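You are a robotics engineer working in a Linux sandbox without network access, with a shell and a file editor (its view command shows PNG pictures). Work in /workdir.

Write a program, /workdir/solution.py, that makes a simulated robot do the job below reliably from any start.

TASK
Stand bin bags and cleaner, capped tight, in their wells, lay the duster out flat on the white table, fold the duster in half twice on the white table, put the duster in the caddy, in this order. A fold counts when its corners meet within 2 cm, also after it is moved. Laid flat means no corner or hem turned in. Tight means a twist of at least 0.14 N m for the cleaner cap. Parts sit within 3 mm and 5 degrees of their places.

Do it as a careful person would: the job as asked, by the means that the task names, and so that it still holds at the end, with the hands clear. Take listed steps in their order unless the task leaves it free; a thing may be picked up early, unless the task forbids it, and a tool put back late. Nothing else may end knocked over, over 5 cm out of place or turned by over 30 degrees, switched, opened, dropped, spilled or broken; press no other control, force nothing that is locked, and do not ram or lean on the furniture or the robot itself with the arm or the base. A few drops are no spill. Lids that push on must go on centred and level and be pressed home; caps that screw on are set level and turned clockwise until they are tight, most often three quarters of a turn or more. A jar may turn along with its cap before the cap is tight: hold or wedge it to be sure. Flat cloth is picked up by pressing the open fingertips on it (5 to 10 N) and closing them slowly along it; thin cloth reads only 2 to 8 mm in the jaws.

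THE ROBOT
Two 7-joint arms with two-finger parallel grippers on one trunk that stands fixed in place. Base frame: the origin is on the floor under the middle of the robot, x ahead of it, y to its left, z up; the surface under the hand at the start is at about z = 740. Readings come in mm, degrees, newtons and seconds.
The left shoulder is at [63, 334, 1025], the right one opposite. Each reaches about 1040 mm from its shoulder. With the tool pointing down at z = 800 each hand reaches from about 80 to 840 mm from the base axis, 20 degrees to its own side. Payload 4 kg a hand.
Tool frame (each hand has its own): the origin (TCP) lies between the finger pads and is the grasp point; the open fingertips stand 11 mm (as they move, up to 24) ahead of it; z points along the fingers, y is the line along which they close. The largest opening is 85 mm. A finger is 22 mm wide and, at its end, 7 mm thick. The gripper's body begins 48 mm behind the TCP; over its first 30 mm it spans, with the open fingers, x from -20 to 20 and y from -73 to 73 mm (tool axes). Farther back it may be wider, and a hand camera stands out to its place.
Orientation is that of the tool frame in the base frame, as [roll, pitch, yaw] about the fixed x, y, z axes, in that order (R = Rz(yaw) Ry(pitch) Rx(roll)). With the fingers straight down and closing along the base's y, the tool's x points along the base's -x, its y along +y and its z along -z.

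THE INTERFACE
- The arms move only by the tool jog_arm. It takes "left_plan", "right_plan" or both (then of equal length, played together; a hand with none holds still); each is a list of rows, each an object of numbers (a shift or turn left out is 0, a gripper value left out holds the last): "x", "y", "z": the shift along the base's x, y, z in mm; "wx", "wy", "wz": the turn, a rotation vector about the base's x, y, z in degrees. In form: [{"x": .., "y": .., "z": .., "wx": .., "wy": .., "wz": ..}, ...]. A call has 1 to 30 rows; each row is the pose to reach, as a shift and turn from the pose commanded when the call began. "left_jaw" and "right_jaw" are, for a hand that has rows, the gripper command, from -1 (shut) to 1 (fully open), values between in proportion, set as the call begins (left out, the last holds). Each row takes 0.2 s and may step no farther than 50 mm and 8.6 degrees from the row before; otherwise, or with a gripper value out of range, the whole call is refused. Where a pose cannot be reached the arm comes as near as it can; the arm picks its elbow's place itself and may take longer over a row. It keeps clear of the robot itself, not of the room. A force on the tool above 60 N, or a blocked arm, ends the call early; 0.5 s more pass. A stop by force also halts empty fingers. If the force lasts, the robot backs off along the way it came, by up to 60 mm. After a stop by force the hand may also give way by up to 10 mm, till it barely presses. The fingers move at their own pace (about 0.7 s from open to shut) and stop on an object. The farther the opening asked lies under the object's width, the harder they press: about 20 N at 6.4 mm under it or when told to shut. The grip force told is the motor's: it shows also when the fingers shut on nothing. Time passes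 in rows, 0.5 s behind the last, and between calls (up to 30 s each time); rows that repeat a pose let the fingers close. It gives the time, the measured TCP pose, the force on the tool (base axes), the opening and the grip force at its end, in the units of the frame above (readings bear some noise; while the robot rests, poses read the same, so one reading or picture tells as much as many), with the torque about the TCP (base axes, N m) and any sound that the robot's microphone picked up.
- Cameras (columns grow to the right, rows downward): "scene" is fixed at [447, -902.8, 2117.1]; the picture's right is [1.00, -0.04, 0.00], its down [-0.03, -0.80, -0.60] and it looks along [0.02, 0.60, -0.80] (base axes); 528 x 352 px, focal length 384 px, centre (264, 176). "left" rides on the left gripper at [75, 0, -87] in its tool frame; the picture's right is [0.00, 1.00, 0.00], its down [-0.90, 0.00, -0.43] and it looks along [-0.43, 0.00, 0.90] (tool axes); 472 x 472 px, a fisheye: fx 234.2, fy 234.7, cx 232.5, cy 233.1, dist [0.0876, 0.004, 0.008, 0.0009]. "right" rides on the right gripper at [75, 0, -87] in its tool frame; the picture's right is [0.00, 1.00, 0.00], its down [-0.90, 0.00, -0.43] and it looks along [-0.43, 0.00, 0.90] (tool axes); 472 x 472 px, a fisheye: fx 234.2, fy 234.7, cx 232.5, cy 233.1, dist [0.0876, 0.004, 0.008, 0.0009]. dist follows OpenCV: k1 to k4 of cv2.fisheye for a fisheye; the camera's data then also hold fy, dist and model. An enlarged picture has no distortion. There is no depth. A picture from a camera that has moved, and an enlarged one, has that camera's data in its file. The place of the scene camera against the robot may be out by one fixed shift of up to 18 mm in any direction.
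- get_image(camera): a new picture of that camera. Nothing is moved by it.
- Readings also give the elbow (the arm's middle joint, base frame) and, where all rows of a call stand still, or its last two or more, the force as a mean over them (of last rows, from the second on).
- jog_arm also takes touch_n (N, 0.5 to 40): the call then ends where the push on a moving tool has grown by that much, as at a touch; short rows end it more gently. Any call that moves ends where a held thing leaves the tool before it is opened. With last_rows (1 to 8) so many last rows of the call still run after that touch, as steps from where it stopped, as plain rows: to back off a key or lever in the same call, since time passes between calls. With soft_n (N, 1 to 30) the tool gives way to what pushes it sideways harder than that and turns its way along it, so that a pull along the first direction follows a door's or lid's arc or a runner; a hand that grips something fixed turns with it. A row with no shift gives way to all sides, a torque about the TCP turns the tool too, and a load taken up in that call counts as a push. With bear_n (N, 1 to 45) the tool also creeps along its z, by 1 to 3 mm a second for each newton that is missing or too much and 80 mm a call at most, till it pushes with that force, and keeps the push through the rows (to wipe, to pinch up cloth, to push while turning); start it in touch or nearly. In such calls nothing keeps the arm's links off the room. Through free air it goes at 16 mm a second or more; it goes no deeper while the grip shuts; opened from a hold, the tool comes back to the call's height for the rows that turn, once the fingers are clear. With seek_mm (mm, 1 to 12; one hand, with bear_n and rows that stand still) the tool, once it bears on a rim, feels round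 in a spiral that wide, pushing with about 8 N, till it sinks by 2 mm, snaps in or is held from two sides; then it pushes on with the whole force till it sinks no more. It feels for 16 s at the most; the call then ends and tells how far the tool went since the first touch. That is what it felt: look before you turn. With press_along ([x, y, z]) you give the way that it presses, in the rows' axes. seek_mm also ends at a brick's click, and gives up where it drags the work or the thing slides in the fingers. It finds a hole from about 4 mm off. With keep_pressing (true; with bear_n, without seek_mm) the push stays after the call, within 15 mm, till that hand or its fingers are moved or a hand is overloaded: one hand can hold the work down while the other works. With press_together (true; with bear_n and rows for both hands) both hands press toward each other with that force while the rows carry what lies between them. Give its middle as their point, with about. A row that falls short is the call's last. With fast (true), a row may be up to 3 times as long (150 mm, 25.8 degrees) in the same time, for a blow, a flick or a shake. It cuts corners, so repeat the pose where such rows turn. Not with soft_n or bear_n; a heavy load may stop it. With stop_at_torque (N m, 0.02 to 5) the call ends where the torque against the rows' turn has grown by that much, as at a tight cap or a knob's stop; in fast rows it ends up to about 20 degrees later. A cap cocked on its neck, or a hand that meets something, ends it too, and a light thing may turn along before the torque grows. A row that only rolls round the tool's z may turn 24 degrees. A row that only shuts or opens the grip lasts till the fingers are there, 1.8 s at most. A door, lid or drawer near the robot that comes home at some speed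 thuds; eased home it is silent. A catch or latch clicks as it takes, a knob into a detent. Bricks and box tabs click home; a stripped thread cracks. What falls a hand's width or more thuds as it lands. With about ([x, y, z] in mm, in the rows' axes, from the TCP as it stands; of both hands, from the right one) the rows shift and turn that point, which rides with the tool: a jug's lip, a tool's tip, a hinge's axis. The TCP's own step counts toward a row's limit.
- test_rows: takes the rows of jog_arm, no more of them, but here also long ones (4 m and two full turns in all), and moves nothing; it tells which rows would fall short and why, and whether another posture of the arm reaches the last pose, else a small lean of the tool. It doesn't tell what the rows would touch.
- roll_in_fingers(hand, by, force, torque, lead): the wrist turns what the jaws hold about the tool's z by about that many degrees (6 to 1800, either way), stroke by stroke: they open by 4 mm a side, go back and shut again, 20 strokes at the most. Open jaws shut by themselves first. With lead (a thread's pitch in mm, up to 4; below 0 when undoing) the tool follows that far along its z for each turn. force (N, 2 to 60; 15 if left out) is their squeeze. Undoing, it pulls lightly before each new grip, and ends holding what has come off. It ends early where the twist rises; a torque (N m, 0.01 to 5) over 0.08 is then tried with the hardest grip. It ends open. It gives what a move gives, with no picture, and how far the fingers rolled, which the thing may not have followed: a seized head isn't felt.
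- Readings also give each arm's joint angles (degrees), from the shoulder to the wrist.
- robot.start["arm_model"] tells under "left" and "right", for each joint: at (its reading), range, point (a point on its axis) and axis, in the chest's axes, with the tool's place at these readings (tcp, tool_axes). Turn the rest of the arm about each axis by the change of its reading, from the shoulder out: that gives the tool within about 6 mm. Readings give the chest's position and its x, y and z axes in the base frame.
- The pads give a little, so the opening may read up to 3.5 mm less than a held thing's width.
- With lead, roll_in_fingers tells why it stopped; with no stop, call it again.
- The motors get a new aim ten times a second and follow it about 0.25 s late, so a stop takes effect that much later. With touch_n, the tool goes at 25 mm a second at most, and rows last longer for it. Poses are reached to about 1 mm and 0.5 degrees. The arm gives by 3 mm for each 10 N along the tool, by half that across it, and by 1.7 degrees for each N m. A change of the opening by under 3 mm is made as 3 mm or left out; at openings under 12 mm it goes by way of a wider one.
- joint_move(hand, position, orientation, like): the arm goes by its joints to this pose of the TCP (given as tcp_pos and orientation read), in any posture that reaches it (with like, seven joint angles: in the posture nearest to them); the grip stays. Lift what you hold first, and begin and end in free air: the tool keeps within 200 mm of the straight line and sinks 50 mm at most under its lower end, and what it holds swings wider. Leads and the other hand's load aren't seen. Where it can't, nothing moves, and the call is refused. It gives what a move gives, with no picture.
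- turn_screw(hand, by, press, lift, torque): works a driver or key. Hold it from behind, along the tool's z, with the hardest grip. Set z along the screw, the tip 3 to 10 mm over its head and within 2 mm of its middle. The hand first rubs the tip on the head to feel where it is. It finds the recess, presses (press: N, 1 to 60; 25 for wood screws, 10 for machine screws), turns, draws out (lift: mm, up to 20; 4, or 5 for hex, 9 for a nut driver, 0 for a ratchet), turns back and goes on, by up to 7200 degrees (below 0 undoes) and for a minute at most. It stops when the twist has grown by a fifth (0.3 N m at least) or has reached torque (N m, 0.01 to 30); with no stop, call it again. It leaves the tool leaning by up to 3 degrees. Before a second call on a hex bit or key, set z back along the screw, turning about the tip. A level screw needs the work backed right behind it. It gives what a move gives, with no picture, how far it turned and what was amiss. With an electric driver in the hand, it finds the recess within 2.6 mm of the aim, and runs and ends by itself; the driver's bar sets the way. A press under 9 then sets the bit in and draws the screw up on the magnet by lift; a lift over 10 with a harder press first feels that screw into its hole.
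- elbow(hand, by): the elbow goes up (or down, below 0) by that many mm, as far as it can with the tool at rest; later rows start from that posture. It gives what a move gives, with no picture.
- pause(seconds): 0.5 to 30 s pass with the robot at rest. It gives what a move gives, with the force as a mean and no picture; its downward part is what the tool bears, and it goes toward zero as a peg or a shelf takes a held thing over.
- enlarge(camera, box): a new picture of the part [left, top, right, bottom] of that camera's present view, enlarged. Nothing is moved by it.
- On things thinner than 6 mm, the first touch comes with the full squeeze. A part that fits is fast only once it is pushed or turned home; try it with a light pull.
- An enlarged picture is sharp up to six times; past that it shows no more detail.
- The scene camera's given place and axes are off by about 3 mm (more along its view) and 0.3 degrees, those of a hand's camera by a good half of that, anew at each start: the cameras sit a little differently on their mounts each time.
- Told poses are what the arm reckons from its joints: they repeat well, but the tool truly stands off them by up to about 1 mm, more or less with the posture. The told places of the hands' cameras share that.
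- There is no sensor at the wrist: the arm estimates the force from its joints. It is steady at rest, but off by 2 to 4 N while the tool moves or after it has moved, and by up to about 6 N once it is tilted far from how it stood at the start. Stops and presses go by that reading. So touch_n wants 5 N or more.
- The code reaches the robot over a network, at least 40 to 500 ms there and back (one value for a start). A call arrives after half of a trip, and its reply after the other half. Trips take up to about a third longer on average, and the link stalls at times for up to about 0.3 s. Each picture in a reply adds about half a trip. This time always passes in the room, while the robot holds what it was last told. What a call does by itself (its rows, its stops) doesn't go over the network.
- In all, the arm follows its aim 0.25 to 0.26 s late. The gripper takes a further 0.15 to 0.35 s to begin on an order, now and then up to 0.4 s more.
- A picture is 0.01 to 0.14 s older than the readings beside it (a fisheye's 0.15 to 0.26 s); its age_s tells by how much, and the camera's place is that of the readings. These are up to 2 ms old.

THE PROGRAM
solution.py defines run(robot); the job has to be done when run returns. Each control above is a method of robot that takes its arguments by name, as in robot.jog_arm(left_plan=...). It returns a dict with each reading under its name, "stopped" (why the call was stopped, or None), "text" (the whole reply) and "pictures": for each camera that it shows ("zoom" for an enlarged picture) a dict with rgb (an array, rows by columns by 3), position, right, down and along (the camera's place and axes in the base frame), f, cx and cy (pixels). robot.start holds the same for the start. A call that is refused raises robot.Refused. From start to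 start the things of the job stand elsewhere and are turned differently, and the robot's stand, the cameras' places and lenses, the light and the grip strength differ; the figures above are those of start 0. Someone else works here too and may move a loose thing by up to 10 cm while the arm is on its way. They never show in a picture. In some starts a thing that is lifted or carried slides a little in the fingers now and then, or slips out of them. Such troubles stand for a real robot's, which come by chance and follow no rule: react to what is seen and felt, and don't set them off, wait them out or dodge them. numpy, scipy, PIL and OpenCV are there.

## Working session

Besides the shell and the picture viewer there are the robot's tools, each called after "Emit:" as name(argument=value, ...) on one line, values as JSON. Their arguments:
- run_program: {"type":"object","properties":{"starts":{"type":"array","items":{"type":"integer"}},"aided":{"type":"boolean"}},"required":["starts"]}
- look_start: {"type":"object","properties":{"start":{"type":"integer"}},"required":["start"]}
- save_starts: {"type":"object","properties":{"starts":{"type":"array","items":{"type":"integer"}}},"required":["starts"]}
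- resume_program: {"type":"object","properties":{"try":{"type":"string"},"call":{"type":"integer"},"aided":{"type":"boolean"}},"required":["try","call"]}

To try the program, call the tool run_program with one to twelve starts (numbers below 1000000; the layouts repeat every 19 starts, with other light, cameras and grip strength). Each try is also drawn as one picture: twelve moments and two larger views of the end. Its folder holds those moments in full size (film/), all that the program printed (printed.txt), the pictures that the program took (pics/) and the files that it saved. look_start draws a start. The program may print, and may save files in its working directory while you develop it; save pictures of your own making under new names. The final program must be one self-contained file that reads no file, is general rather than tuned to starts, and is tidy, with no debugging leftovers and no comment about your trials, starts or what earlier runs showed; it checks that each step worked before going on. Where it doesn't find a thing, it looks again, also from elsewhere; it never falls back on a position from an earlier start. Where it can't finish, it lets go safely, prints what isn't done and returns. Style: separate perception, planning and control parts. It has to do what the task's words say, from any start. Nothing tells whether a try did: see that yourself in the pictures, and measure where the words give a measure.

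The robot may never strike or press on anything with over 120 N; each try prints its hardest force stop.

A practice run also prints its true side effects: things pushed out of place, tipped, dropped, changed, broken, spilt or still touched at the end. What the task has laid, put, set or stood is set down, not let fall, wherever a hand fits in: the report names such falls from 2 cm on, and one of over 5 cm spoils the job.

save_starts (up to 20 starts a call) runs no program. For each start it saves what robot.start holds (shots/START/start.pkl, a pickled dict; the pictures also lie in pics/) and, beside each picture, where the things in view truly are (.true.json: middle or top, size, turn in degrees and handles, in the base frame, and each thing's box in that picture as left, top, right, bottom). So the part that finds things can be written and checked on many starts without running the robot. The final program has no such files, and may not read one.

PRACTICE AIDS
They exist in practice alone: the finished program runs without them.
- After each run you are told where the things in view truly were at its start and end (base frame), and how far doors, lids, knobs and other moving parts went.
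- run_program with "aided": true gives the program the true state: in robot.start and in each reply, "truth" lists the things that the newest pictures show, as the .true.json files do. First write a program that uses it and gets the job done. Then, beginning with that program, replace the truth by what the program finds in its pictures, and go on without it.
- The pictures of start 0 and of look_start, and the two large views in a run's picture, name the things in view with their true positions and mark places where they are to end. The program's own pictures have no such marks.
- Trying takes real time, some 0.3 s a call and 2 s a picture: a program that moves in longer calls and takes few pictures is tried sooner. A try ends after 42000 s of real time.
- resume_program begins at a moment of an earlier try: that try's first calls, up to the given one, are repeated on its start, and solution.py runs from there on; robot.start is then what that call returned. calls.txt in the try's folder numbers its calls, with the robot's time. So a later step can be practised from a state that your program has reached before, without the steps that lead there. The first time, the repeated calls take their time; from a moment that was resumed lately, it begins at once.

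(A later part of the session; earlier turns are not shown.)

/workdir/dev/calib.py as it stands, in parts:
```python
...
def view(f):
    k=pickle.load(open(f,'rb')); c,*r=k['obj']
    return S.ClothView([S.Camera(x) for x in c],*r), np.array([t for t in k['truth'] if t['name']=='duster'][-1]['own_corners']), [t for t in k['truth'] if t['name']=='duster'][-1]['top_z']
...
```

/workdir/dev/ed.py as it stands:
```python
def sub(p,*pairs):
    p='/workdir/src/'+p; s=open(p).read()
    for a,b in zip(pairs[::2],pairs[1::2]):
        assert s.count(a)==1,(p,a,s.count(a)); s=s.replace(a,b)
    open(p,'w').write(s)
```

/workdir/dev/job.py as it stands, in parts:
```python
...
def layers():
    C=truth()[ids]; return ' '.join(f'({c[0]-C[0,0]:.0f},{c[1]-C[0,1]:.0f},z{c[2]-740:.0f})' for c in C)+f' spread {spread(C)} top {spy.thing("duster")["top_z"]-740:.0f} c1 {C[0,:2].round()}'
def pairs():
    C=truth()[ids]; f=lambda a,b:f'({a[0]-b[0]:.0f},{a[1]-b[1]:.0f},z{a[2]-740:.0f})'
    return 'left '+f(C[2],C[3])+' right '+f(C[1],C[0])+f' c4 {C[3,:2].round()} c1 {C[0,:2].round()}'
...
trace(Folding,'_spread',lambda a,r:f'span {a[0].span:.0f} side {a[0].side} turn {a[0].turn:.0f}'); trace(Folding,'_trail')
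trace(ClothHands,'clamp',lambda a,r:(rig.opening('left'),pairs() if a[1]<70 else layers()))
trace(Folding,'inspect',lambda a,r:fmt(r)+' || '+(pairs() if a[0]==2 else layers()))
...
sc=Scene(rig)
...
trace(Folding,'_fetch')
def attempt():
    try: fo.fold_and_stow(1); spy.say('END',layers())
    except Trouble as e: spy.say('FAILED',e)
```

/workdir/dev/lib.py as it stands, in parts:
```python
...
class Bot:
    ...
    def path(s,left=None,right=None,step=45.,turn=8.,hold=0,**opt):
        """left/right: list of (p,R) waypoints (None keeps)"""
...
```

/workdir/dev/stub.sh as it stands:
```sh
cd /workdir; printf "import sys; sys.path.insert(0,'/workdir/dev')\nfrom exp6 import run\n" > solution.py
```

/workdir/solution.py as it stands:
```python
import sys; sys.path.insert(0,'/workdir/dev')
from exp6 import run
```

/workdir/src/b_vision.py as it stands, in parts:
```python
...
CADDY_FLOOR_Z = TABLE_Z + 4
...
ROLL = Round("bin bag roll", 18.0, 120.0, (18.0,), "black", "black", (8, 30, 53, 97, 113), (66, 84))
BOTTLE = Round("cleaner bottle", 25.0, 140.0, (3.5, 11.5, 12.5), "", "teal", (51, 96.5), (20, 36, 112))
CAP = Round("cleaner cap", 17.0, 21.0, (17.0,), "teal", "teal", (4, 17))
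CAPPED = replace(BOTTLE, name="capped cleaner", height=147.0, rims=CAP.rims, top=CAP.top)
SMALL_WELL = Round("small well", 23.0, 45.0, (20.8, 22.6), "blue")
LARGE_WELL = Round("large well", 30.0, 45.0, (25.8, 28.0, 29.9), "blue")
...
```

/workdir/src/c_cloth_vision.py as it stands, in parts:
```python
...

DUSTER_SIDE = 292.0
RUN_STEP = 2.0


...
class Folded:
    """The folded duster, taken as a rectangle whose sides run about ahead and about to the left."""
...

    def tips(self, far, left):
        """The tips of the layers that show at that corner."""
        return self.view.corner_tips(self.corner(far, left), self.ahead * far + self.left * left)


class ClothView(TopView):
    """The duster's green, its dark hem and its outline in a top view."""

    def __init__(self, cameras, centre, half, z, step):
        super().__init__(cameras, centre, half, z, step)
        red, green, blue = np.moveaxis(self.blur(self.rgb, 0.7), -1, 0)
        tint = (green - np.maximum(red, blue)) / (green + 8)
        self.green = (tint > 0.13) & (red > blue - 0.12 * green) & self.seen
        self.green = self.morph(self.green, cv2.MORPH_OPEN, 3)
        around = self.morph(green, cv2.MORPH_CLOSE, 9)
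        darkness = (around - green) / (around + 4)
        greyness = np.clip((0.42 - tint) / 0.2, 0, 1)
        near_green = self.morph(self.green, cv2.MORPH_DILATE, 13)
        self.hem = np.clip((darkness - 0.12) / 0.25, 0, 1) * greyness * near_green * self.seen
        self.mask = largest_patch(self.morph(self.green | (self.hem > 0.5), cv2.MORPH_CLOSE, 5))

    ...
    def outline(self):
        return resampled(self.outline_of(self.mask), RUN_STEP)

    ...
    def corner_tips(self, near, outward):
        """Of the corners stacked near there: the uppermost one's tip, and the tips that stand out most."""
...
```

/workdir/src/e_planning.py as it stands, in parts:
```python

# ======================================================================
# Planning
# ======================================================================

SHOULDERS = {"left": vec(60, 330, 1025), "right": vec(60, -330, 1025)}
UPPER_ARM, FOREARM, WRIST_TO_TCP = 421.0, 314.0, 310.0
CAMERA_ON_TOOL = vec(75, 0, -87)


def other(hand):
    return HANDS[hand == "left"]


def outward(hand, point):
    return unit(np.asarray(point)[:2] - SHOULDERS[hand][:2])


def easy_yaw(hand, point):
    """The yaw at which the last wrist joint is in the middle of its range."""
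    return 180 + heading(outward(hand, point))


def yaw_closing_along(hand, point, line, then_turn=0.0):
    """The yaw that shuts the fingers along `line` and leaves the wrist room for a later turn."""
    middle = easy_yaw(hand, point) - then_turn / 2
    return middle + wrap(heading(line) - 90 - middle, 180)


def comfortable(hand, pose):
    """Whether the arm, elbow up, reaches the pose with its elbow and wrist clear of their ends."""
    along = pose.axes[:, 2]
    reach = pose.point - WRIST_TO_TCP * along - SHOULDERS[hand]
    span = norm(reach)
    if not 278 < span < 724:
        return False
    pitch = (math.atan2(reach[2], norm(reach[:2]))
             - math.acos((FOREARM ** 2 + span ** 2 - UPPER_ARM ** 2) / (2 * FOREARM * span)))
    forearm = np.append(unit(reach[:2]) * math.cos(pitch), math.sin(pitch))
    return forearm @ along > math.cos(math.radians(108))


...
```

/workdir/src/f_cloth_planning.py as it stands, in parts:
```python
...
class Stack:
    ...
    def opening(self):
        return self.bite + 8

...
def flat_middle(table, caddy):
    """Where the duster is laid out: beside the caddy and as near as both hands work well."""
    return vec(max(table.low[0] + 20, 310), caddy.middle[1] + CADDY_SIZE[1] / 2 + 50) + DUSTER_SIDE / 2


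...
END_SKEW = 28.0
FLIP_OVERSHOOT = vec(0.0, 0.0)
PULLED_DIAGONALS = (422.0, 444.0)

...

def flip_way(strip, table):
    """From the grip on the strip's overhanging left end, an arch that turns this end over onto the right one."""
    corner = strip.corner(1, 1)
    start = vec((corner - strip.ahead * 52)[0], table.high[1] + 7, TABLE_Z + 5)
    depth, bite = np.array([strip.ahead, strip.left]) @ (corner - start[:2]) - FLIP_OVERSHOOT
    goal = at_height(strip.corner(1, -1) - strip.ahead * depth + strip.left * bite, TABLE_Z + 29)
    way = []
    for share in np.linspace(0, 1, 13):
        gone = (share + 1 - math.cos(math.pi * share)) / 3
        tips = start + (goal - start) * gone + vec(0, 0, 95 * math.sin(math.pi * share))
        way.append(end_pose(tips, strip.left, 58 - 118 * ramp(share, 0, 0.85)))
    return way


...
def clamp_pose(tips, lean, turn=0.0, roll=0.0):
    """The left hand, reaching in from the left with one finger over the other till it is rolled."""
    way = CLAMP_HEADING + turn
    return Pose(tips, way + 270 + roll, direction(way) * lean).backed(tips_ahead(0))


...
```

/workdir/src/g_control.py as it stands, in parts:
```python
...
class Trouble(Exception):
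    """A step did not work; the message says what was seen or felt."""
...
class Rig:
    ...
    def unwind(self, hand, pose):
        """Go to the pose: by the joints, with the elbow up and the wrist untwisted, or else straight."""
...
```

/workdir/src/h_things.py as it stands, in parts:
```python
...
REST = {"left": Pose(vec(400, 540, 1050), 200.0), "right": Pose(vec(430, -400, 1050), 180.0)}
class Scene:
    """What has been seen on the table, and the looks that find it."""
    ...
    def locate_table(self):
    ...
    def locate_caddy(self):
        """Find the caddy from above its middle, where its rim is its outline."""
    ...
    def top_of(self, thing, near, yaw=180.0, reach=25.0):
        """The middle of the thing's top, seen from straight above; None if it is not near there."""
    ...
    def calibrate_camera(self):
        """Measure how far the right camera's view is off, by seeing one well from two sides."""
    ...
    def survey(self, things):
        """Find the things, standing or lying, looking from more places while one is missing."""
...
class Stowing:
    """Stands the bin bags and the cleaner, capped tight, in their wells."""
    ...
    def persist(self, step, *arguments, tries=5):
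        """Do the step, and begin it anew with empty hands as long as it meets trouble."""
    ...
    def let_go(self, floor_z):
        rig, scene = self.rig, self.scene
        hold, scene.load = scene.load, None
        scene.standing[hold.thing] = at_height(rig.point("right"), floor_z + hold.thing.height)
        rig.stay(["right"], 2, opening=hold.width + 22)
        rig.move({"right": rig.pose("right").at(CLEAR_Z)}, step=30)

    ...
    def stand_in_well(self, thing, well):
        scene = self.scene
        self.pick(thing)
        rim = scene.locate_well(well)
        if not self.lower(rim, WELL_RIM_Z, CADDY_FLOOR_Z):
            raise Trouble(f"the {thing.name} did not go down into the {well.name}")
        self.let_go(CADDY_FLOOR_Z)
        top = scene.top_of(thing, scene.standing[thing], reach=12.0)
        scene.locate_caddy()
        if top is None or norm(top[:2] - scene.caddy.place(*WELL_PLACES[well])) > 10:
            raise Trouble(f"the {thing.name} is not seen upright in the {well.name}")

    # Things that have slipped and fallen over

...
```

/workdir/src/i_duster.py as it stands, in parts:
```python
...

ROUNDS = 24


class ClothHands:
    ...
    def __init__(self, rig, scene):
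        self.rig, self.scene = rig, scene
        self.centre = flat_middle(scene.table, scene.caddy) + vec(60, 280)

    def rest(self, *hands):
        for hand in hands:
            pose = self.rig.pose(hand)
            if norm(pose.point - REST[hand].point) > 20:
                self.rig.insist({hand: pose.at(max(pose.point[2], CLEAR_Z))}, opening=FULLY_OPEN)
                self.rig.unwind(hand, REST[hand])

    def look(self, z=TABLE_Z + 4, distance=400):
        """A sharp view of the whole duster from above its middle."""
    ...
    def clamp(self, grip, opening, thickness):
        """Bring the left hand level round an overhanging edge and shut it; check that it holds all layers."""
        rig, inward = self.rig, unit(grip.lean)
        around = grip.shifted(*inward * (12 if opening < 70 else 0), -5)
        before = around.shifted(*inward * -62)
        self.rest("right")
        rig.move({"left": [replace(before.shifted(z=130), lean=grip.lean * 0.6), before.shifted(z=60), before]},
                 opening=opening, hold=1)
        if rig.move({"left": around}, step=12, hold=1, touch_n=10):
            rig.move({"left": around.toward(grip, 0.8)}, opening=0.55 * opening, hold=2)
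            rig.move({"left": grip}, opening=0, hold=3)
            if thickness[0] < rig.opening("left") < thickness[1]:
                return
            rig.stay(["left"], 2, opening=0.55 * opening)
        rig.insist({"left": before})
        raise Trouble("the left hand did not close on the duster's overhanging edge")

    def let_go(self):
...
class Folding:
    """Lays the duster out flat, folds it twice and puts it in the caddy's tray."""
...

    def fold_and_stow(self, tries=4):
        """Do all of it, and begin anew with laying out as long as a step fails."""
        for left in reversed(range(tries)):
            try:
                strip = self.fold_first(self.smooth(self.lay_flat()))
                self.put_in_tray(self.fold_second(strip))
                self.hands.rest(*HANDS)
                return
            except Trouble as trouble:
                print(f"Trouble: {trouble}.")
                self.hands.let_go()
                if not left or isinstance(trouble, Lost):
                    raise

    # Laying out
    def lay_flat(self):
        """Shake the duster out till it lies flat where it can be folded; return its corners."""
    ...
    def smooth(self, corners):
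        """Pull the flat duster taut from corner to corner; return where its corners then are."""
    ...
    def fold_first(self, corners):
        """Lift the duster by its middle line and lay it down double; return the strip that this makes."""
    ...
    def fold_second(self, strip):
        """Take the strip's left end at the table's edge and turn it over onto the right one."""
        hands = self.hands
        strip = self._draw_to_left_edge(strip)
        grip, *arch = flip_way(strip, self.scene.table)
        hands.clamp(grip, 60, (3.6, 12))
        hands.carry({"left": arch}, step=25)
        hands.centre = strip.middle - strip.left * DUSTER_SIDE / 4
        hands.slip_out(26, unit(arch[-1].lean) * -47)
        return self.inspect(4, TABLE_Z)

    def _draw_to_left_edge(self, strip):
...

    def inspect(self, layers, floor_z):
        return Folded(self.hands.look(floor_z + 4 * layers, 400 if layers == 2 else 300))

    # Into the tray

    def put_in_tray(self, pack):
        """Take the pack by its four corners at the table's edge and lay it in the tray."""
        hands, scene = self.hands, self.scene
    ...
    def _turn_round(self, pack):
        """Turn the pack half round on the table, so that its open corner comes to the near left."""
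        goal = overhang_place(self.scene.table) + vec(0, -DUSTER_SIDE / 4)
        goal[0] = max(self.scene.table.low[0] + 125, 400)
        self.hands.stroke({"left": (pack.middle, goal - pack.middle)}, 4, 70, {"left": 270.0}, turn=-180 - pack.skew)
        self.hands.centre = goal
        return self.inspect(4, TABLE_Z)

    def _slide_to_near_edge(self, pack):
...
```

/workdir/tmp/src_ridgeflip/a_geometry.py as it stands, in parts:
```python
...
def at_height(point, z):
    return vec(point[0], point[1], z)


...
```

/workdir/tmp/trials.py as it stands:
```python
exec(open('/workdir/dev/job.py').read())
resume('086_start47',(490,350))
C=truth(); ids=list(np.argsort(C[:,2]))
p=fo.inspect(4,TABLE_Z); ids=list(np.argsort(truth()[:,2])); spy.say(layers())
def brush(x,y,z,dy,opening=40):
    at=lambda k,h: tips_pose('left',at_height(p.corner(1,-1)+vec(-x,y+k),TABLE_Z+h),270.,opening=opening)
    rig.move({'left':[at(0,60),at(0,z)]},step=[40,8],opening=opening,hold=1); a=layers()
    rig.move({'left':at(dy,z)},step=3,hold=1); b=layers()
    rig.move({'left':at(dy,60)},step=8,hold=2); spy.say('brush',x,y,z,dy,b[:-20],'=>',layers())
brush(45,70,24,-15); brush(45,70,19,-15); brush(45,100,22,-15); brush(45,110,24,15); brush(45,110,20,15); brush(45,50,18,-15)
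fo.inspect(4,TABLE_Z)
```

View /workdir/tmp/a.png

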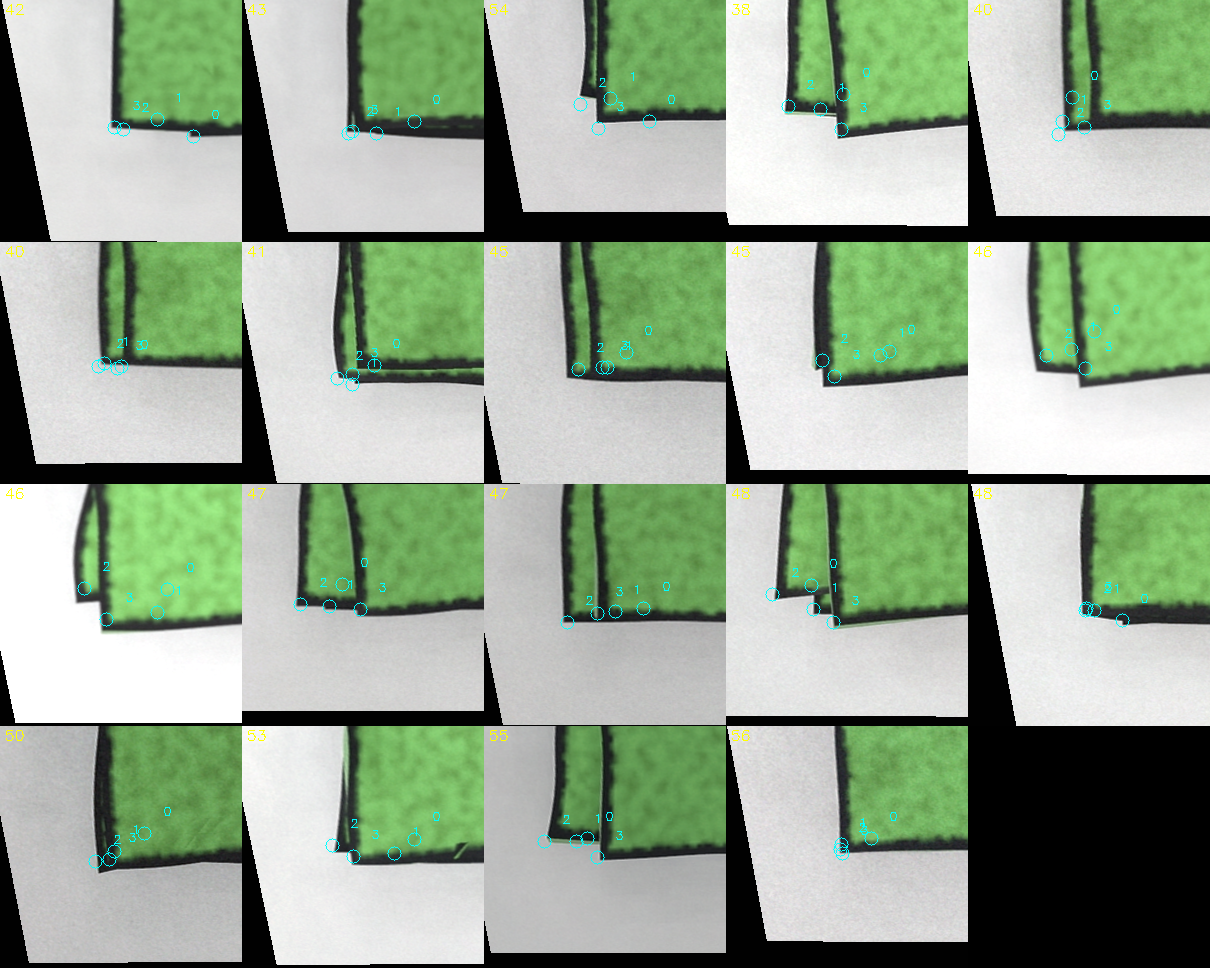

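```bash
cd /workdir; python3 - <<'E'
import sys; sys.path.insert(0,'dev')
from ed import sub
sub('c_cloth_vision.py',
'''DUSTER_SIDE = 292.0
''','''DUSTER_SIDE = 292.0
LOST_IN_FOLD = 7.0
''',
'''    def tips(self, far, left):
        """The tips of the layers that show at that corner."""
        return self.view.corner_tips(self.corner(far, left), self.ahead * far + self.left * left)
''','''    def tips(self, far, left):
        """The tips of the layers that show at that corner, the uppermost one first."""
        return self.view.corner_tips(self.corner(far, left), self.ahead * far + self.left * left)

    def gap_of_pairs(self):
        """After the first fold: how far the two corners at an end of the far side lie apart."""
        along = (self.corner(1, 1) - self.corner(1, -1)) @ self.left - DUSTER_SIDE - 3
        return math.hypot(along, max(np.ptp(self.tips(1, left) @ self.ahead) for left in (1, -1)))

    def gap_of_four(self, far, left):
        """After the second fold: how far the four corners stacked there lie apart.

        The lowest one is hidden.  It ends the same hem as the uppermost one, so that hem's length tells its place.
        """
        tips, fold, out = self.tips(far, left), self.corner(far, -left), self.left * left
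        uppermost = (tips[0] - fold) @ out
        lowest = DUSTER_SIDE - LOST_IN_FOLD - uppermost
        open_side = self.outline[(tips[0] - self.outline) @ self.ahead * far < 28]
        return math.hypot(((open_side - fold) @ out).max() - min(uppermost, lowest), np.ptp(tips @ self.ahead))
''')
sub('f_cloth_planning.py',
'FLIP_OVERSHOOT = vec(0.0, 0.0)\n','FLIP_SHORTFALL = 3.0\n',
'''def flip_way(strip, table):
    """From the grip on the strip's overhanging left end, an arch that turns this end over onto the right one."""
    corner = strip.corner(1, 1)
    start = vec((corner - strip.ahead * 52)[0], table.high[1] + 7, TABLE_Z + 5)
    depth, bite = np.array([strip.ahead, strip.left]) @ (corner - start[:2]) - FLIP_OVERSHOOT
    goal = at_height(strip.corner(1, -1) - strip.ahead * depth + strip.left * bite, TABLE_Z + 29)
''','''def flip_way(strip, table, inset):
    """From a grip on the strip's overhanging left end, an arch that turns this end over onto the right one."""
    corner = strip.corner(1, 1)
    start = vec((corner - strip.ahead * inset)[0], table.high[1] + 7, TABLE_Z + 5)
    depth, bite = np.array([strip.ahead, strip.left]) @ (corner - start[:2])
    goal = at_height(strip.corner(1, -1) - strip.ahead * depth + strip.left * (bite + FLIP_SHORTFALL), TABLE_Z + 29)
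''')
sub('i_duster.py',
'ROUNDS = 24\n','ROUNDS = 24\nGAP_LIMITS = (17.5, 17.5, 17.5, 18, 18, 18.5, 19, 19.5, 20, 20)\n',
'''        """Bring the left hand level round an overhanging edge and shut it; check that it holds all layers."""''',
'''        """Bring the left hand level round an overhanging edge and shut it; tell whether it holds all layers."""''',
'''            if thickness[0] < rig.opening("left") < thickness[1]:
                return
''','''            if thickness[0] < rig.opening("left") < thickness[1]:
                return True
''',
'''        raise Trouble("the left hand did not close on the duster's overhanging edge")
''','''        return False
''',
'''    def fold_and_stow(self, tries=4):
        """Do all of it, and begin anew with laying out as long as a step fails."""
        for left in reversed(range(tries)):
            try:
                strip = self.fold_first(self.smooth(self.lay_flat()))
                self.put_in_tray(self.fold_second(strip))
                self.hands.rest(*HANDS)
                return
            except Trouble as trouble:
                print(f"Trouble: {trouble}.")
                self.hands.let_go()
                if not left or isinstance(trouble, Lost):
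                    raise
''','''    def fold_and_stow(self):
        """Do all of it, and begin anew with laying out as long as a step fails or the corners do not meet."""
        for attempt, limit in enumerate(GAP_LIMITS, 1):
            try:
                strip = self.fold_first(self.smooth(self.lay_flat()))
                self.check_gap(strip.gap_of_pairs(), limit, "after the first fold")
                pack = self.fold_second(strip)
                self.check_gap(pack.gap_of_four(1, -1), limit, "after the second fold")
                self.check_gap(self.put_in_tray(pack).gap_of_four(-1, 1), limit, "in the caddy")
                return
            except Trouble as trouble:
                if attempt == len(GAP_LIMITS) or isinstance(trouble, Lost):
                    raise
                print(f"Trouble: {trouble}.")
                self.hands.let_go()

    @staticmethod
    def check_gap(gap, limit, when):
        if gap > limit:
            raise Trouble(f"the duster's corners lie about {gap:.0f} mm apart {when}")
        print(f"The duster's corners meet within about {gap:.0f} mm {when}.")
''',
'''        strip = self._draw_to_left_edge(strip)
        grip, *arch = flip_way(strip, self.scene.table)
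        hands.clamp(grip, 60, (3.6, 12))
''','''        for inset in (52, 64, 42):
            strip = self._draw_to_left_edge(strip)
            grip, *arch = flip_way(strip, self.scene.table, inset)
            if hands.clamp(grip, 60, (4.5, 12)):
                break
            strip = self.inspect(2, TABLE_Z)
        else:
            raise Trouble("the left hand did not close on the duster's overhanging end")
''',
'''    def inspect(self, layers, floor_z):
        return Folded(self.hands.look(floor_z + 4 * layers, 400 if layers == 2 else 300))
''','''    def inspect(self, layers, floor_z):
        """Look at the duster, and check that it has the shape that so many layers give it."""
        folded = Folded(self.hands.look(floor_z + 4 * layers, 400 if layers == 2 else 300))
        if np.abs(folded.size - 8 - DUSTER_SIDE * vec(0.5, 2 / layers)).max() > 24:
            raise Trouble(f"the duster does not lie in {layers} even layers")
        return folded
''',
'''        scene.locate_caddy()
        pack = self._slide_to_near_edge(self._turn_round(pack))
        place = vec(scene.table.low[0] - 17, pack.corner(-1, 1)[1] - 36)
        hands.clamp(clamp_pose(at_height(place, TABLE_Z + 9), 68), 76, (7.3, 20))
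''','''        pack = self._turn_round(pack)
        scene.locate_caddy()
        for inset in (36, 44, 30):
            pack = self._slide_to_near_edge(pack)
            place = vec(scene.table.low[0] - 17, pack.corner(-1, 1)[1] - inset)
            if hands.clamp(clamp_pose(at_height(place, TABLE_Z + 9), 68), 76, (7.3, 20)):
                break
            pack = self.inspect(4, TABLE_Z)
        else:
            raise Trouble("the left hand did not close on the folded duster's corners")
''')
sub('h_things.py',
'''        self.let_go(CADDY_FLOOR_Z)
        top = scene.top_of(thing, scene.standing[thing], reach=12.0)
''','''        self.let_go(CADDY_FLOOR_Z)
        self.check_well(thing, well)

    def check_well(self, thing, well):
        scene = self.scene
        top = scene.top_of(thing, scene.standing[thing], reach=12.0)
''')
open('src/j_job.py','w').write('''

# ======================================================================
# The job
# ======================================================================

def look_round(rig, scene):
    for hand in HANDS:
        rig.unwind(hand, REST[hand])
    scene.locate_table()
    scene.locate_caddy()
    scene.calibrate_camera()
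    scene.survey([ROLL, BOTTLE, CAP])


def look_back(stowing):
    stowing.check_well(ROLL, SMALL_WELL)
    stowing.check_well(CAPPED, LARGE_WELL)


def run(robot):
    rig = Rig(robot)
    scene = Scene(rig)
    stowing, folding = Stowing(rig, scene), Folding(rig, scene)
    steps = {
        "find the things": lambda: look_round(rig, scene),
        "stand the bin bags in their well": lambda: stowing.persist(stowing.stand_in_well, ROLL, SMALL_WELL),
        "cap the cleaner tight": lambda: stowing.persist(stowing.cap_cleaner),
        "stand the cleaner in its well": lambda: stowing.persist(stowing.stand_in_well, CAPPED, LARGE_WELL),
        "lay the duster out, fold it twice and put it in the caddy": folding.fold_and_stow,
        "see that bin bags and cleaner still stand in their wells": lambda: look_back(stowing),
    }
    for done, (name, step) in enumerate(steps.items()):
        try:
            step()
        except Trouble as trouble:
            print(f"Stopped, since {trouble}. Not done: {'; '.join(list(steps)[done:])}.")
            break
        print(f"Done: {name}.")
    try:
        folding.hands.let_go()
    except Trouble as trouble:
        print(f"The hands are not clear, since {trouble}.")
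''')
sub('i_duster.py',
'''        self.centre = flat_middle(scene.table, scene.caddy) + vec(60, 280)
''','''        self.centre = None
''',
'''        for attempt, limit in enumerate(GAP_LIMITS, 1):
''','''        self.hands.centre = flat_middle(self.scene.table, self.scene.caddy) + vec(60, 280)
        for attempt, limit in enumerate(GAP_LIMITS, 1):
''')
E
sh dev/build.sh; cat src/e_planning.py; sed -n 140,300p src/b_vision.py
```

```text
2112 solution.py


# ======================================================================
# Planning
# ======================================================================

SHOULDERS = {"left": vec(60, 330, 1025), "right": vec(60, -330, 1025)}
UPPER_ARM, FOREARM, WRIST_TO_TCP = 421.0, 314.0, 310.0
CAMERA_ON_TOOL = vec(75, 0, -87)


def other(hand):
    return HANDS[hand == "left"]


def outward(hand, point):
    return unit(np.asarray(point)[:2] - SHOULDERS[hand][:2])


def easy_yaw(hand, point):
    """The yaw at which the last wrist joint is in the middle of its range."""
    return 180 + heading(outward(hand, point))


def yaw_closing_along(hand, point, line, then_turn=0.0):
    """The yaw that shuts the fingers along `line` and leaves the wrist room for a later turn."""
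    middle = easy_yaw(hand, point) - then_turn / 2
    return middle + wrap(heading(line) - 90 - middle, 180)


def comfortable(hand, pose):
    """Whether the arm, elbow up, reaches the pose with its elbow and wrist clear of their ends."""
    along = pose.axes[:, 2]
    reach = pose.point - WRIST_TO_TCP * along - SHOULDERS[hand]
    span = norm(reach)
    if not 278 < span < 724:
        return False
    pitch = (math.atan2(reach[2], norm(reach[:2]))
             - math.acos((FOREARM ** 2 + span ** 2 - UPPER_ARM ** 2) / (2 * FOREARM * span)))
    forearm = np.append(unit(reach[:2]) * math.cos(pitch), math.sin(pitch))
    return forearm @ along > math.cos(math.radians(108))


def within_reach(hand, pose):
    """The pose, leaning as little as it must for the arm to reach it."""
    out = outward(hand, pose.point)
    near = norm(pose.point[:2] - SHOULDERS[hand][:2]) < 300 and pose.point[2] < 900
    for extra in range(80):
        leaning = replace(pose, lean=pose.lean + out * (-extra if near else extra))
        if comfortable(hand, leaning):
            return leaning
    return pose


def strain(hand, pose):
    """How much more than the pose asks the hand has to lean to get there."""
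    reached = within_reach(hand, pose)
    return norm(reached.lean - pose.lean) if comfortable(hand, reached) else 90.0


def tips_ahead(opening):
    return float(np.interp(opening, (20, 32, 45, 60, 70, 85), (24, 23.3, 22, 19, 16.5, 11)))


def tips_pose(hand, tips, yaw, lean=(0, 0), opening=0.0):
    """The pose that has the middle of the fingertips at `tips`."""
    pose = Pose(tips, yaw, vec(*lean))
    lean = within_reach(hand, pose.backed(tips_ahead(opening))).lean
    return replace(pose, lean=lean).backed(tips_ahead(opening))


def viewing_pose(hand, target, distance, yaw=180.0):
    """A pose whose camera sees `target` from `distance` above, well clear of the fingers."""
    pose = Pose(np.asarray(target, float), yaw)
    for _ in range(4):
        point = target - pose.axes @ (CAMERA_ON_TOOL + vec(0, 0, distance))
        pose = within_reach(hand, Pose(point, yaw, pose.lean * 0.5))
    return pose


def overhead_pose(hand, target, distance):
    """A viewing pose with the camera turned to the robot's side of the hand if the target is near the shoulder."""
    near = norm(target[:2] - SHOULDERS[hand][:2]) < 330
    return viewing_pose(hand, target, distance, easy_yaw(hand, target) + 140 if near else 180.0)


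def rows_needed(start, end, step):
    return math.ceil(max(norm(end.point - start.point) / step, norm(turn_between(start.axes, end.axes)) / 8,
                         abs(end.yaw - start.yaw) / 8, 0.1) - 1e-6)


def plan_rows(starts, goals, steps):
    """Poses, one list a hand and all equally long, that run through the goals in even steps."""
    rows = {hand: [pose] for hand, pose in starts.items()}

    def parts(ends, step):
        begins = {hand: rows[hand][-1] for hand in ends}
        count = max(rows_needed(begins[hand], end, step) for hand, end in ends.items())
        return [{hand: begins[hand].toward(end, (i + 1) / count) for hand, end in ends.items()} for i in range(count)]

    def reachable(poses):
        return {hand: within_reach(hand, pose) for hand, pose in poses.items()}

    for index, step in enumerate(steps):
        for part in parts(reachable({hand: way[min(index, len(way) - 1)] for hand, way in goals.items()}), step):
            for row in parts(reachable(part), 49):
                for hand, pose in row.items():
                    rows[hand].append(pose)
    return rows


@dataclass(frozen=True)
class Hold:
    """How a thing is held from above: how far its foot hangs below the TCP, and how wide it is there."""
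    thing: Round
    hang: float
    width: float


HOLDS = {hold.thing: hold for hold in (Hold(ROLL, 98, 36), Hold(BOTTLE, 102, 50), Hold(CAP, 26, 34),
                                       Hold(CAPPED, 150, 34))}


def side_hold(top):
    """The left hand's pose round a standing bottle, its camera uppermost and clear of the cap."""
    return Pose(at_height(top + vec(0, 3, 0), TABLE_Z + 40), 90.0, vec(0, -75))


def hand_outline(opening):
    """Points on the outside of the hand, in its tool frame."""
    half = opening / 2
    parts = [((-11, 11), (-half - 14, half + 14), (-24, 0)),
             ((-20, 20), (-half - 32, half + 32), (20, 50)),
             ((-20, 20), (-70, -35, 35, 70), (60, 90)),
             ((-55, 0, 50, 100), (-17, 17), (85, 120)),
             ((-40, 0, 40, 80), (-48, 0, 48), (145,))]
    return np.array([(x, y, -behind) for xs, ys, behinds in parts for x in xs for y in ys for behind in behinds])


def clearance(pose, opening, standing, caddy):
    """How near the hand comes to the caddy and to the things, given as {thing: middle of its top}."""
    points = pose.point + hand_outline(opening) @ pose.axes.T
    gaps = [np.hypot(caddy.gap(points), np.maximum(points[:, 2] - WELL_RIM_Z, 0))]
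    for thing, top in standing.items():
        aside = np.linalg.norm(points[:, :2] - top[:2], axis=1) - thing.radius
        gaps.append(np.hypot(np.maximum(aside, 0), np.maximum(points[:, 2] - top[2] - 4, 0)))
    return float(np.min(gaps))


def clearest_grasp(hand, point, opening, standing, caddy):
    """The upright pose at the point that keeps the hand clear with the least turn of the wrist."""
    poses = [Pose(point, 180.0 + turn) for turn in range(-135, 136, 15)]
    return max(poses, key=lambda pose: min(clearance(pose, opening, standing, caddy), 25)
               - abs(pose.yaw - easy_yaw(hand, point)) / 40)


def passing_height(start, end, load, standing, caddy):
    """The height at which the hand and its load clear everything on the straight way between two poses."""
    foot = [np.append(direction(angle) * load.thing.radius * share, load.hang)
            for angle in range(0, 360, 30) for share in (0.5, 1)]
    outline = np.vstack([hand_outline(load.width), foot])
    poses = [start.toward(end, share).at(0) for share in np.linspace(0, 1, 40)]
    parts = np.vstack([pose.point + outline @ pose.axes.T for pose in poses])
    under = np.where(caddy.gap(parts) < 15, WELL_RIM_Z, TABLE_Z)
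    for thing, top in standing.items():
        near = np.linalg.norm(parts[:, :2] - top[:2], axis=1) < thing.radius + 25
        under[near] = np.maximum(under[near], top[2])
    return float((under - parts[:, 2]).max()) + 20


def tipping_site(table, caddy, standing):
    """The place on the table where the right hand has most room to lean to both sides over a fallen thing."""
    def room(spot):
        poses = [Pose(at_height(spot + vec(0, aside), TABLE_Z + 27), yaw, vec(0, lean)).backed(back)
                 for aside, yaw, lean, back in product((-30, 30), (90, 270), range(-45, 46, 15), (12, 40, 70))]
        return min(min(clearance(pose, 70, standing, caddy), 20) - strain("right", pose) / 4 for pose in poses)

    spots = [vec(x, caddy.middle[1] + y) for y in range(300, -121, -60)
             for x in (max(table.low[0] + 110, 420), table.low[0] + 80)]
    return max((spot for spot in spots if caddy.gap(spot) > 70), key=room)


def free_spot(wanted, table, caddy, standing, room):
    """The place on the table nearest to `wanted` with so much room round it."""
    spots = wanted + np.mgrid[-200:201:10, -200:201:10].reshape(2, -1).T
    free = table.holds(spots, 60) & (caddy.gap(spots) > 70)
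    for top in standing.values():
        free &= np.linalg.norm(spots - top[:2], axis=1) > room
    return spots[np.argmin(np.linalg.norm(spots - wanted, axis=1) + 1e4 * ~free)]
class Caddy:
    """The caddy's middle and the way from its wells to its tray."""
    middle: np.ndarray
    to_tray: np.ndarray

    def place(self, across, along):
        return self.middle + vec(self.to_tray[1], -self.to_tray[0]) * across + self.to_tray * along

    def gap(self, places):
        """How far the places lie outside the caddy's walls."""
        offset = np.asarray(places)[..., :2] - self.middle
        local = np.abs(np.stack([cross2(offset.T, self.to_tray).T, offset @ self.to_tray], -1))
        return np.linalg.norm(np.maximum(local - CADDY_SIZE / 2, 0), axis=-1)

    @property
    def tray(self):
        return self.place(0, 40)


def blue_patch(cameras, table):
    """The outline of the largest blue patch over the table, at the height of the caddy's rim."""
    view = TopView(cameras, (table.low + table.high) / 2, TABLE_SIZE / 2, CADDY_RIM_Z, 1.5)
    mask = view.morph((colour_shares(view.rgb)["blue"] > 0.5) & view.seen, cv2.MORPH_OPEN, 4)
    outline = view.outline_of(largest_patch(view.morph(mask, cv2.MORPH_CLOSE, 12)))
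    return outline if len(outline) > 200 else None


def fit_caddy(outline):
    """The caddy, if the outline is that of its whole rim; the wells are taken to be to the right."""
    middle, sides, angle = cv2.minAreaRect(outline.astype(np.float32))
    if np.abs(np.sort(sides) - CADDY_SIZE).max() > 9:
        return None
    lengthwise = direction(angle + (90 if sides[1] > sides[0] else 0))
    return Caddy(vec(*middle), lengthwise * np.sign(lengthwise[1]))


# ----------------------------------------------------------------------
# Round things
# ----------------------------------------------------------------------

@dataclass(frozen=True)
class Round:
    """A round thing.

    `rims` are the radii of the circles on its top, whose edge has the colour `top`, if any.
    Its side has the colour `side` at the `marked` heights and not at the `plain` ones.
    """
    name: str
    radius: float
    height: float
    rims: tuple
    top: str
    side: str = ""
    marked: tuple = ()
    plain: tuple = ()


ROLL = Round("bin bag roll", 18.0, 120.0, (18.0,), "black", "black", (8, 30, 53, 97, 113), (66, 84))
BOTTLE = Round("cleaner bottle", 25.0, 140.0, (3.5, 11.5, 12.5), "", "teal", (51, 96.5), (20, 36, 112))
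CAP = Round("cleaner cap", 17.0, 21.0, (17.0,), "teal", "teal", (4, 17))
CAPPED = replace(BOTTLE, name="capped cleaner", height=147.0, rims=CAP.rims, top=CAP.top)
SMALL_WELL = Round("small well", 23.0, 45.0, (20.8, 22.6), "blue")
LARGE_WELL = Round("large well", 30.0, 45.0, (25.8, 28.0, 29.9), "blue")
WELL_PLACES = {SMALL_WELL: (-56, -112), LARGE_WELL: (52, -112)}


class SideView:
    """One picture's colours, for asking where on the table a round thing shows."""

    def __init__(self, camera, table):
        self.camera, self.table = camera, table
        self.shares = colour_shares(camera.rgb)

    def _sample(self, colour, points, against_table):
        pixels = self.camera.project(points)
        share = ndimage.map_coordinates(self.shares[colour], np.moveaxis(pixels[..., ::-1], -1, 0), order=1)
        if colour == "black" and against_table:
            share *= self.table.holds(self.camera.slide(points, TABLE_Z), 3)
        return share

    def match(self, thing, feet, axis):
        """From 0 to 1, how like the thing the picture is where it would run from `feet` along `axis`."""
        front = self.camera.position - feet
        front -= np.outer(front @ axis, axis)
        front /= np.linalg.norm(front, axis=1, keepdims=True) + 1e-9
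        side = np.cross(axis, front)

        def share(height, offsets, against_table=True):
            return np.mean([self._sample(thing.side, feet + axis * height + front * ahead + side * aside,
                                         against_table) for ahead, aside in offsets], axis=0)

        def facing(height):
            return share(height, [direction(angle) * thing.radius for angle in (-50, -17, 17, 50)],
                         against_table=height * axis[2] < 20)

        beside = [(0, -thing.radius - 7), (0, thing.radius + 7)]
        marks = [facing(height) - 0.7 * share(height, beside) for height in thing.marked]
        plain = np.mean([facing(height) for height in thing.plain or (-6, thing.height + 6)], axis=0)
        if thing is CAP and axis[2]:
            marks.append(share(thing.height, [(ahead, aside) for ahead in (-10, 0, 10) for aside in (-10, 0, 10)]))
            plain = share(thing.height, [(-thing.radius - 7, 0)]) + share(0, [(thing.radius + 7, 0)])
        return (np.min(marks, axis=0) + np.mean(marks, axis=0)) / 2 - 0.6 * plain


def level_axes(angles):
    return [np.append(direction(angle), 0) for angle in angles]


def likely_places(views, thing, low, high, axes=((0, 0, 1),), step=3.0):
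    """(match, middle, axis) of the places between two corners that look most like the thing."""
    grid = np.mgrid[low[0]:high[0]:step, low[1]:high[1]:step].reshape(2, -1).T
    found = []
    for axis in np.asarray(axes, float):
        height = thing.height / 2 if axis[2] else thing.radius
        middles = np.column_stack([grid, np.full(len(grid), TABLE_Z + height)])
        matches = np.array([view.match(thing, middles - axis * thing.height / 2, axis) for view in views])
        match = (np.sort(matches, axis=0)[-2:].mean(0)).clip(0)
        for _ in range(3):
            best = match.argmax()
            found.append((float(match[best]), middles[best], axis))
            match[np.linalg.norm(grid - grid[best], axis=1) < 30] = 0
    return sorted(found, key=lambda place: -place[0])


def find_rims(camera, thing, near, reach):
    """The middle of the thing's top within `reach` of `near`, and from 0 to 1 how clearly it shows."""
    outer = max(thing.rims) + 2
    view = TopView([camera], near, reach + outer, near[2], 0.25)
    slope_x, slope_y = np.gradient(np.log(view.blur(view.rgb[..., 0], 0.3) + 10))
    slope = (slope_x + 1j * slope_y) * view.seen
    edges = slope ** 2 / (np.abs(slope) ** 2 + 0.007 ** 2)
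    half = int(outer / view.step)
    x, y = np.mgrid[-half:half + 1, -half:half + 1] * view.step
    rings = sum(np.exp(-0.5 * ((np.hypot(x, y) - radius) / 0.25) ** 2) for radius in thing.rims)
    score = signal.fftconvolve(edges, rings / rings.sum() * np.exp(-2j * np.arctan2(y, x)), "same").real
    score[np.linalg.norm(view.places[..., :2] - near[:2], axis=-1) > reach] = 0
    peak = np.unravel_index(score.argmax(), score.shape)
    if score[peak] <= 0:
        return near, 0.0
    labels, _ = ndimage.label(score > 0.85 * score[peak])
    middle = view.place(ndimage.center_of_mass(score * (labels == labels[peak])))
    rim = middle + np.array([direction(angle) for angle in range(0, 360, 10)]) * (outer - 3)
    shares = {colour: view.sample(share, rim).mean() for colour, share in colour_shares(view.rgb).items()}
    fits = shares[thing.top] > 0.4 if thing.top else shares["blue"] + shares["teal"] < 0.4
    return at_height(middle, near[2]), float(score[peak] * fits)


def shows_hollow(camera, top):
    """Whether the cap, seen from straight above, shows the ring of its inner wall instead of a plain top."""
    view = TopView([camera], top, CAP.radius, top[2], 0.25)
    spokes = np.array([direction(angle) for angle in range(0, 360, 10)])
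    light = view.sample(view.blur(view.rgb.mean(-1), 0.4), top[:2] + spokes * np.arange(8, 15.1, 0.5)[:, None, None])
    return np.percentile(light.min(0) / light.max(0), 75) < 0.72
```

```bash
cd /workdir; python3 - <<'E'
p='dev/job.py'; s=open(p).read()
s=s[:s.index("def attempt():")]+'''def whole(n=None):
    if n: S.GAP_LIMITS=S.GAP_LIMITS[:n]
    S.Rig=lambda r:rig; S.Scene=lambda r:sc; f=Folding.fold_and_stow
    def g(self): spy.say('RIGID',sc.table,sc.caddy,rig.camera_error); f(self)
    Folding.fold_and_stow=g
    S.run(spy); spy.say('END',layers())
'''
s=s.replace("lambda a,r:(rig.opening('left'),pairs()","lambda a,r:(rig.opening('left') if r else 0,pairs()")
open(p,'w').write(s)
E
printf "exec(open('/workdir/dev/job.py').read())\nwhole(3)\n" > tmp/trials.py; sh dev/stub.sh
```

```text
(no output)
```

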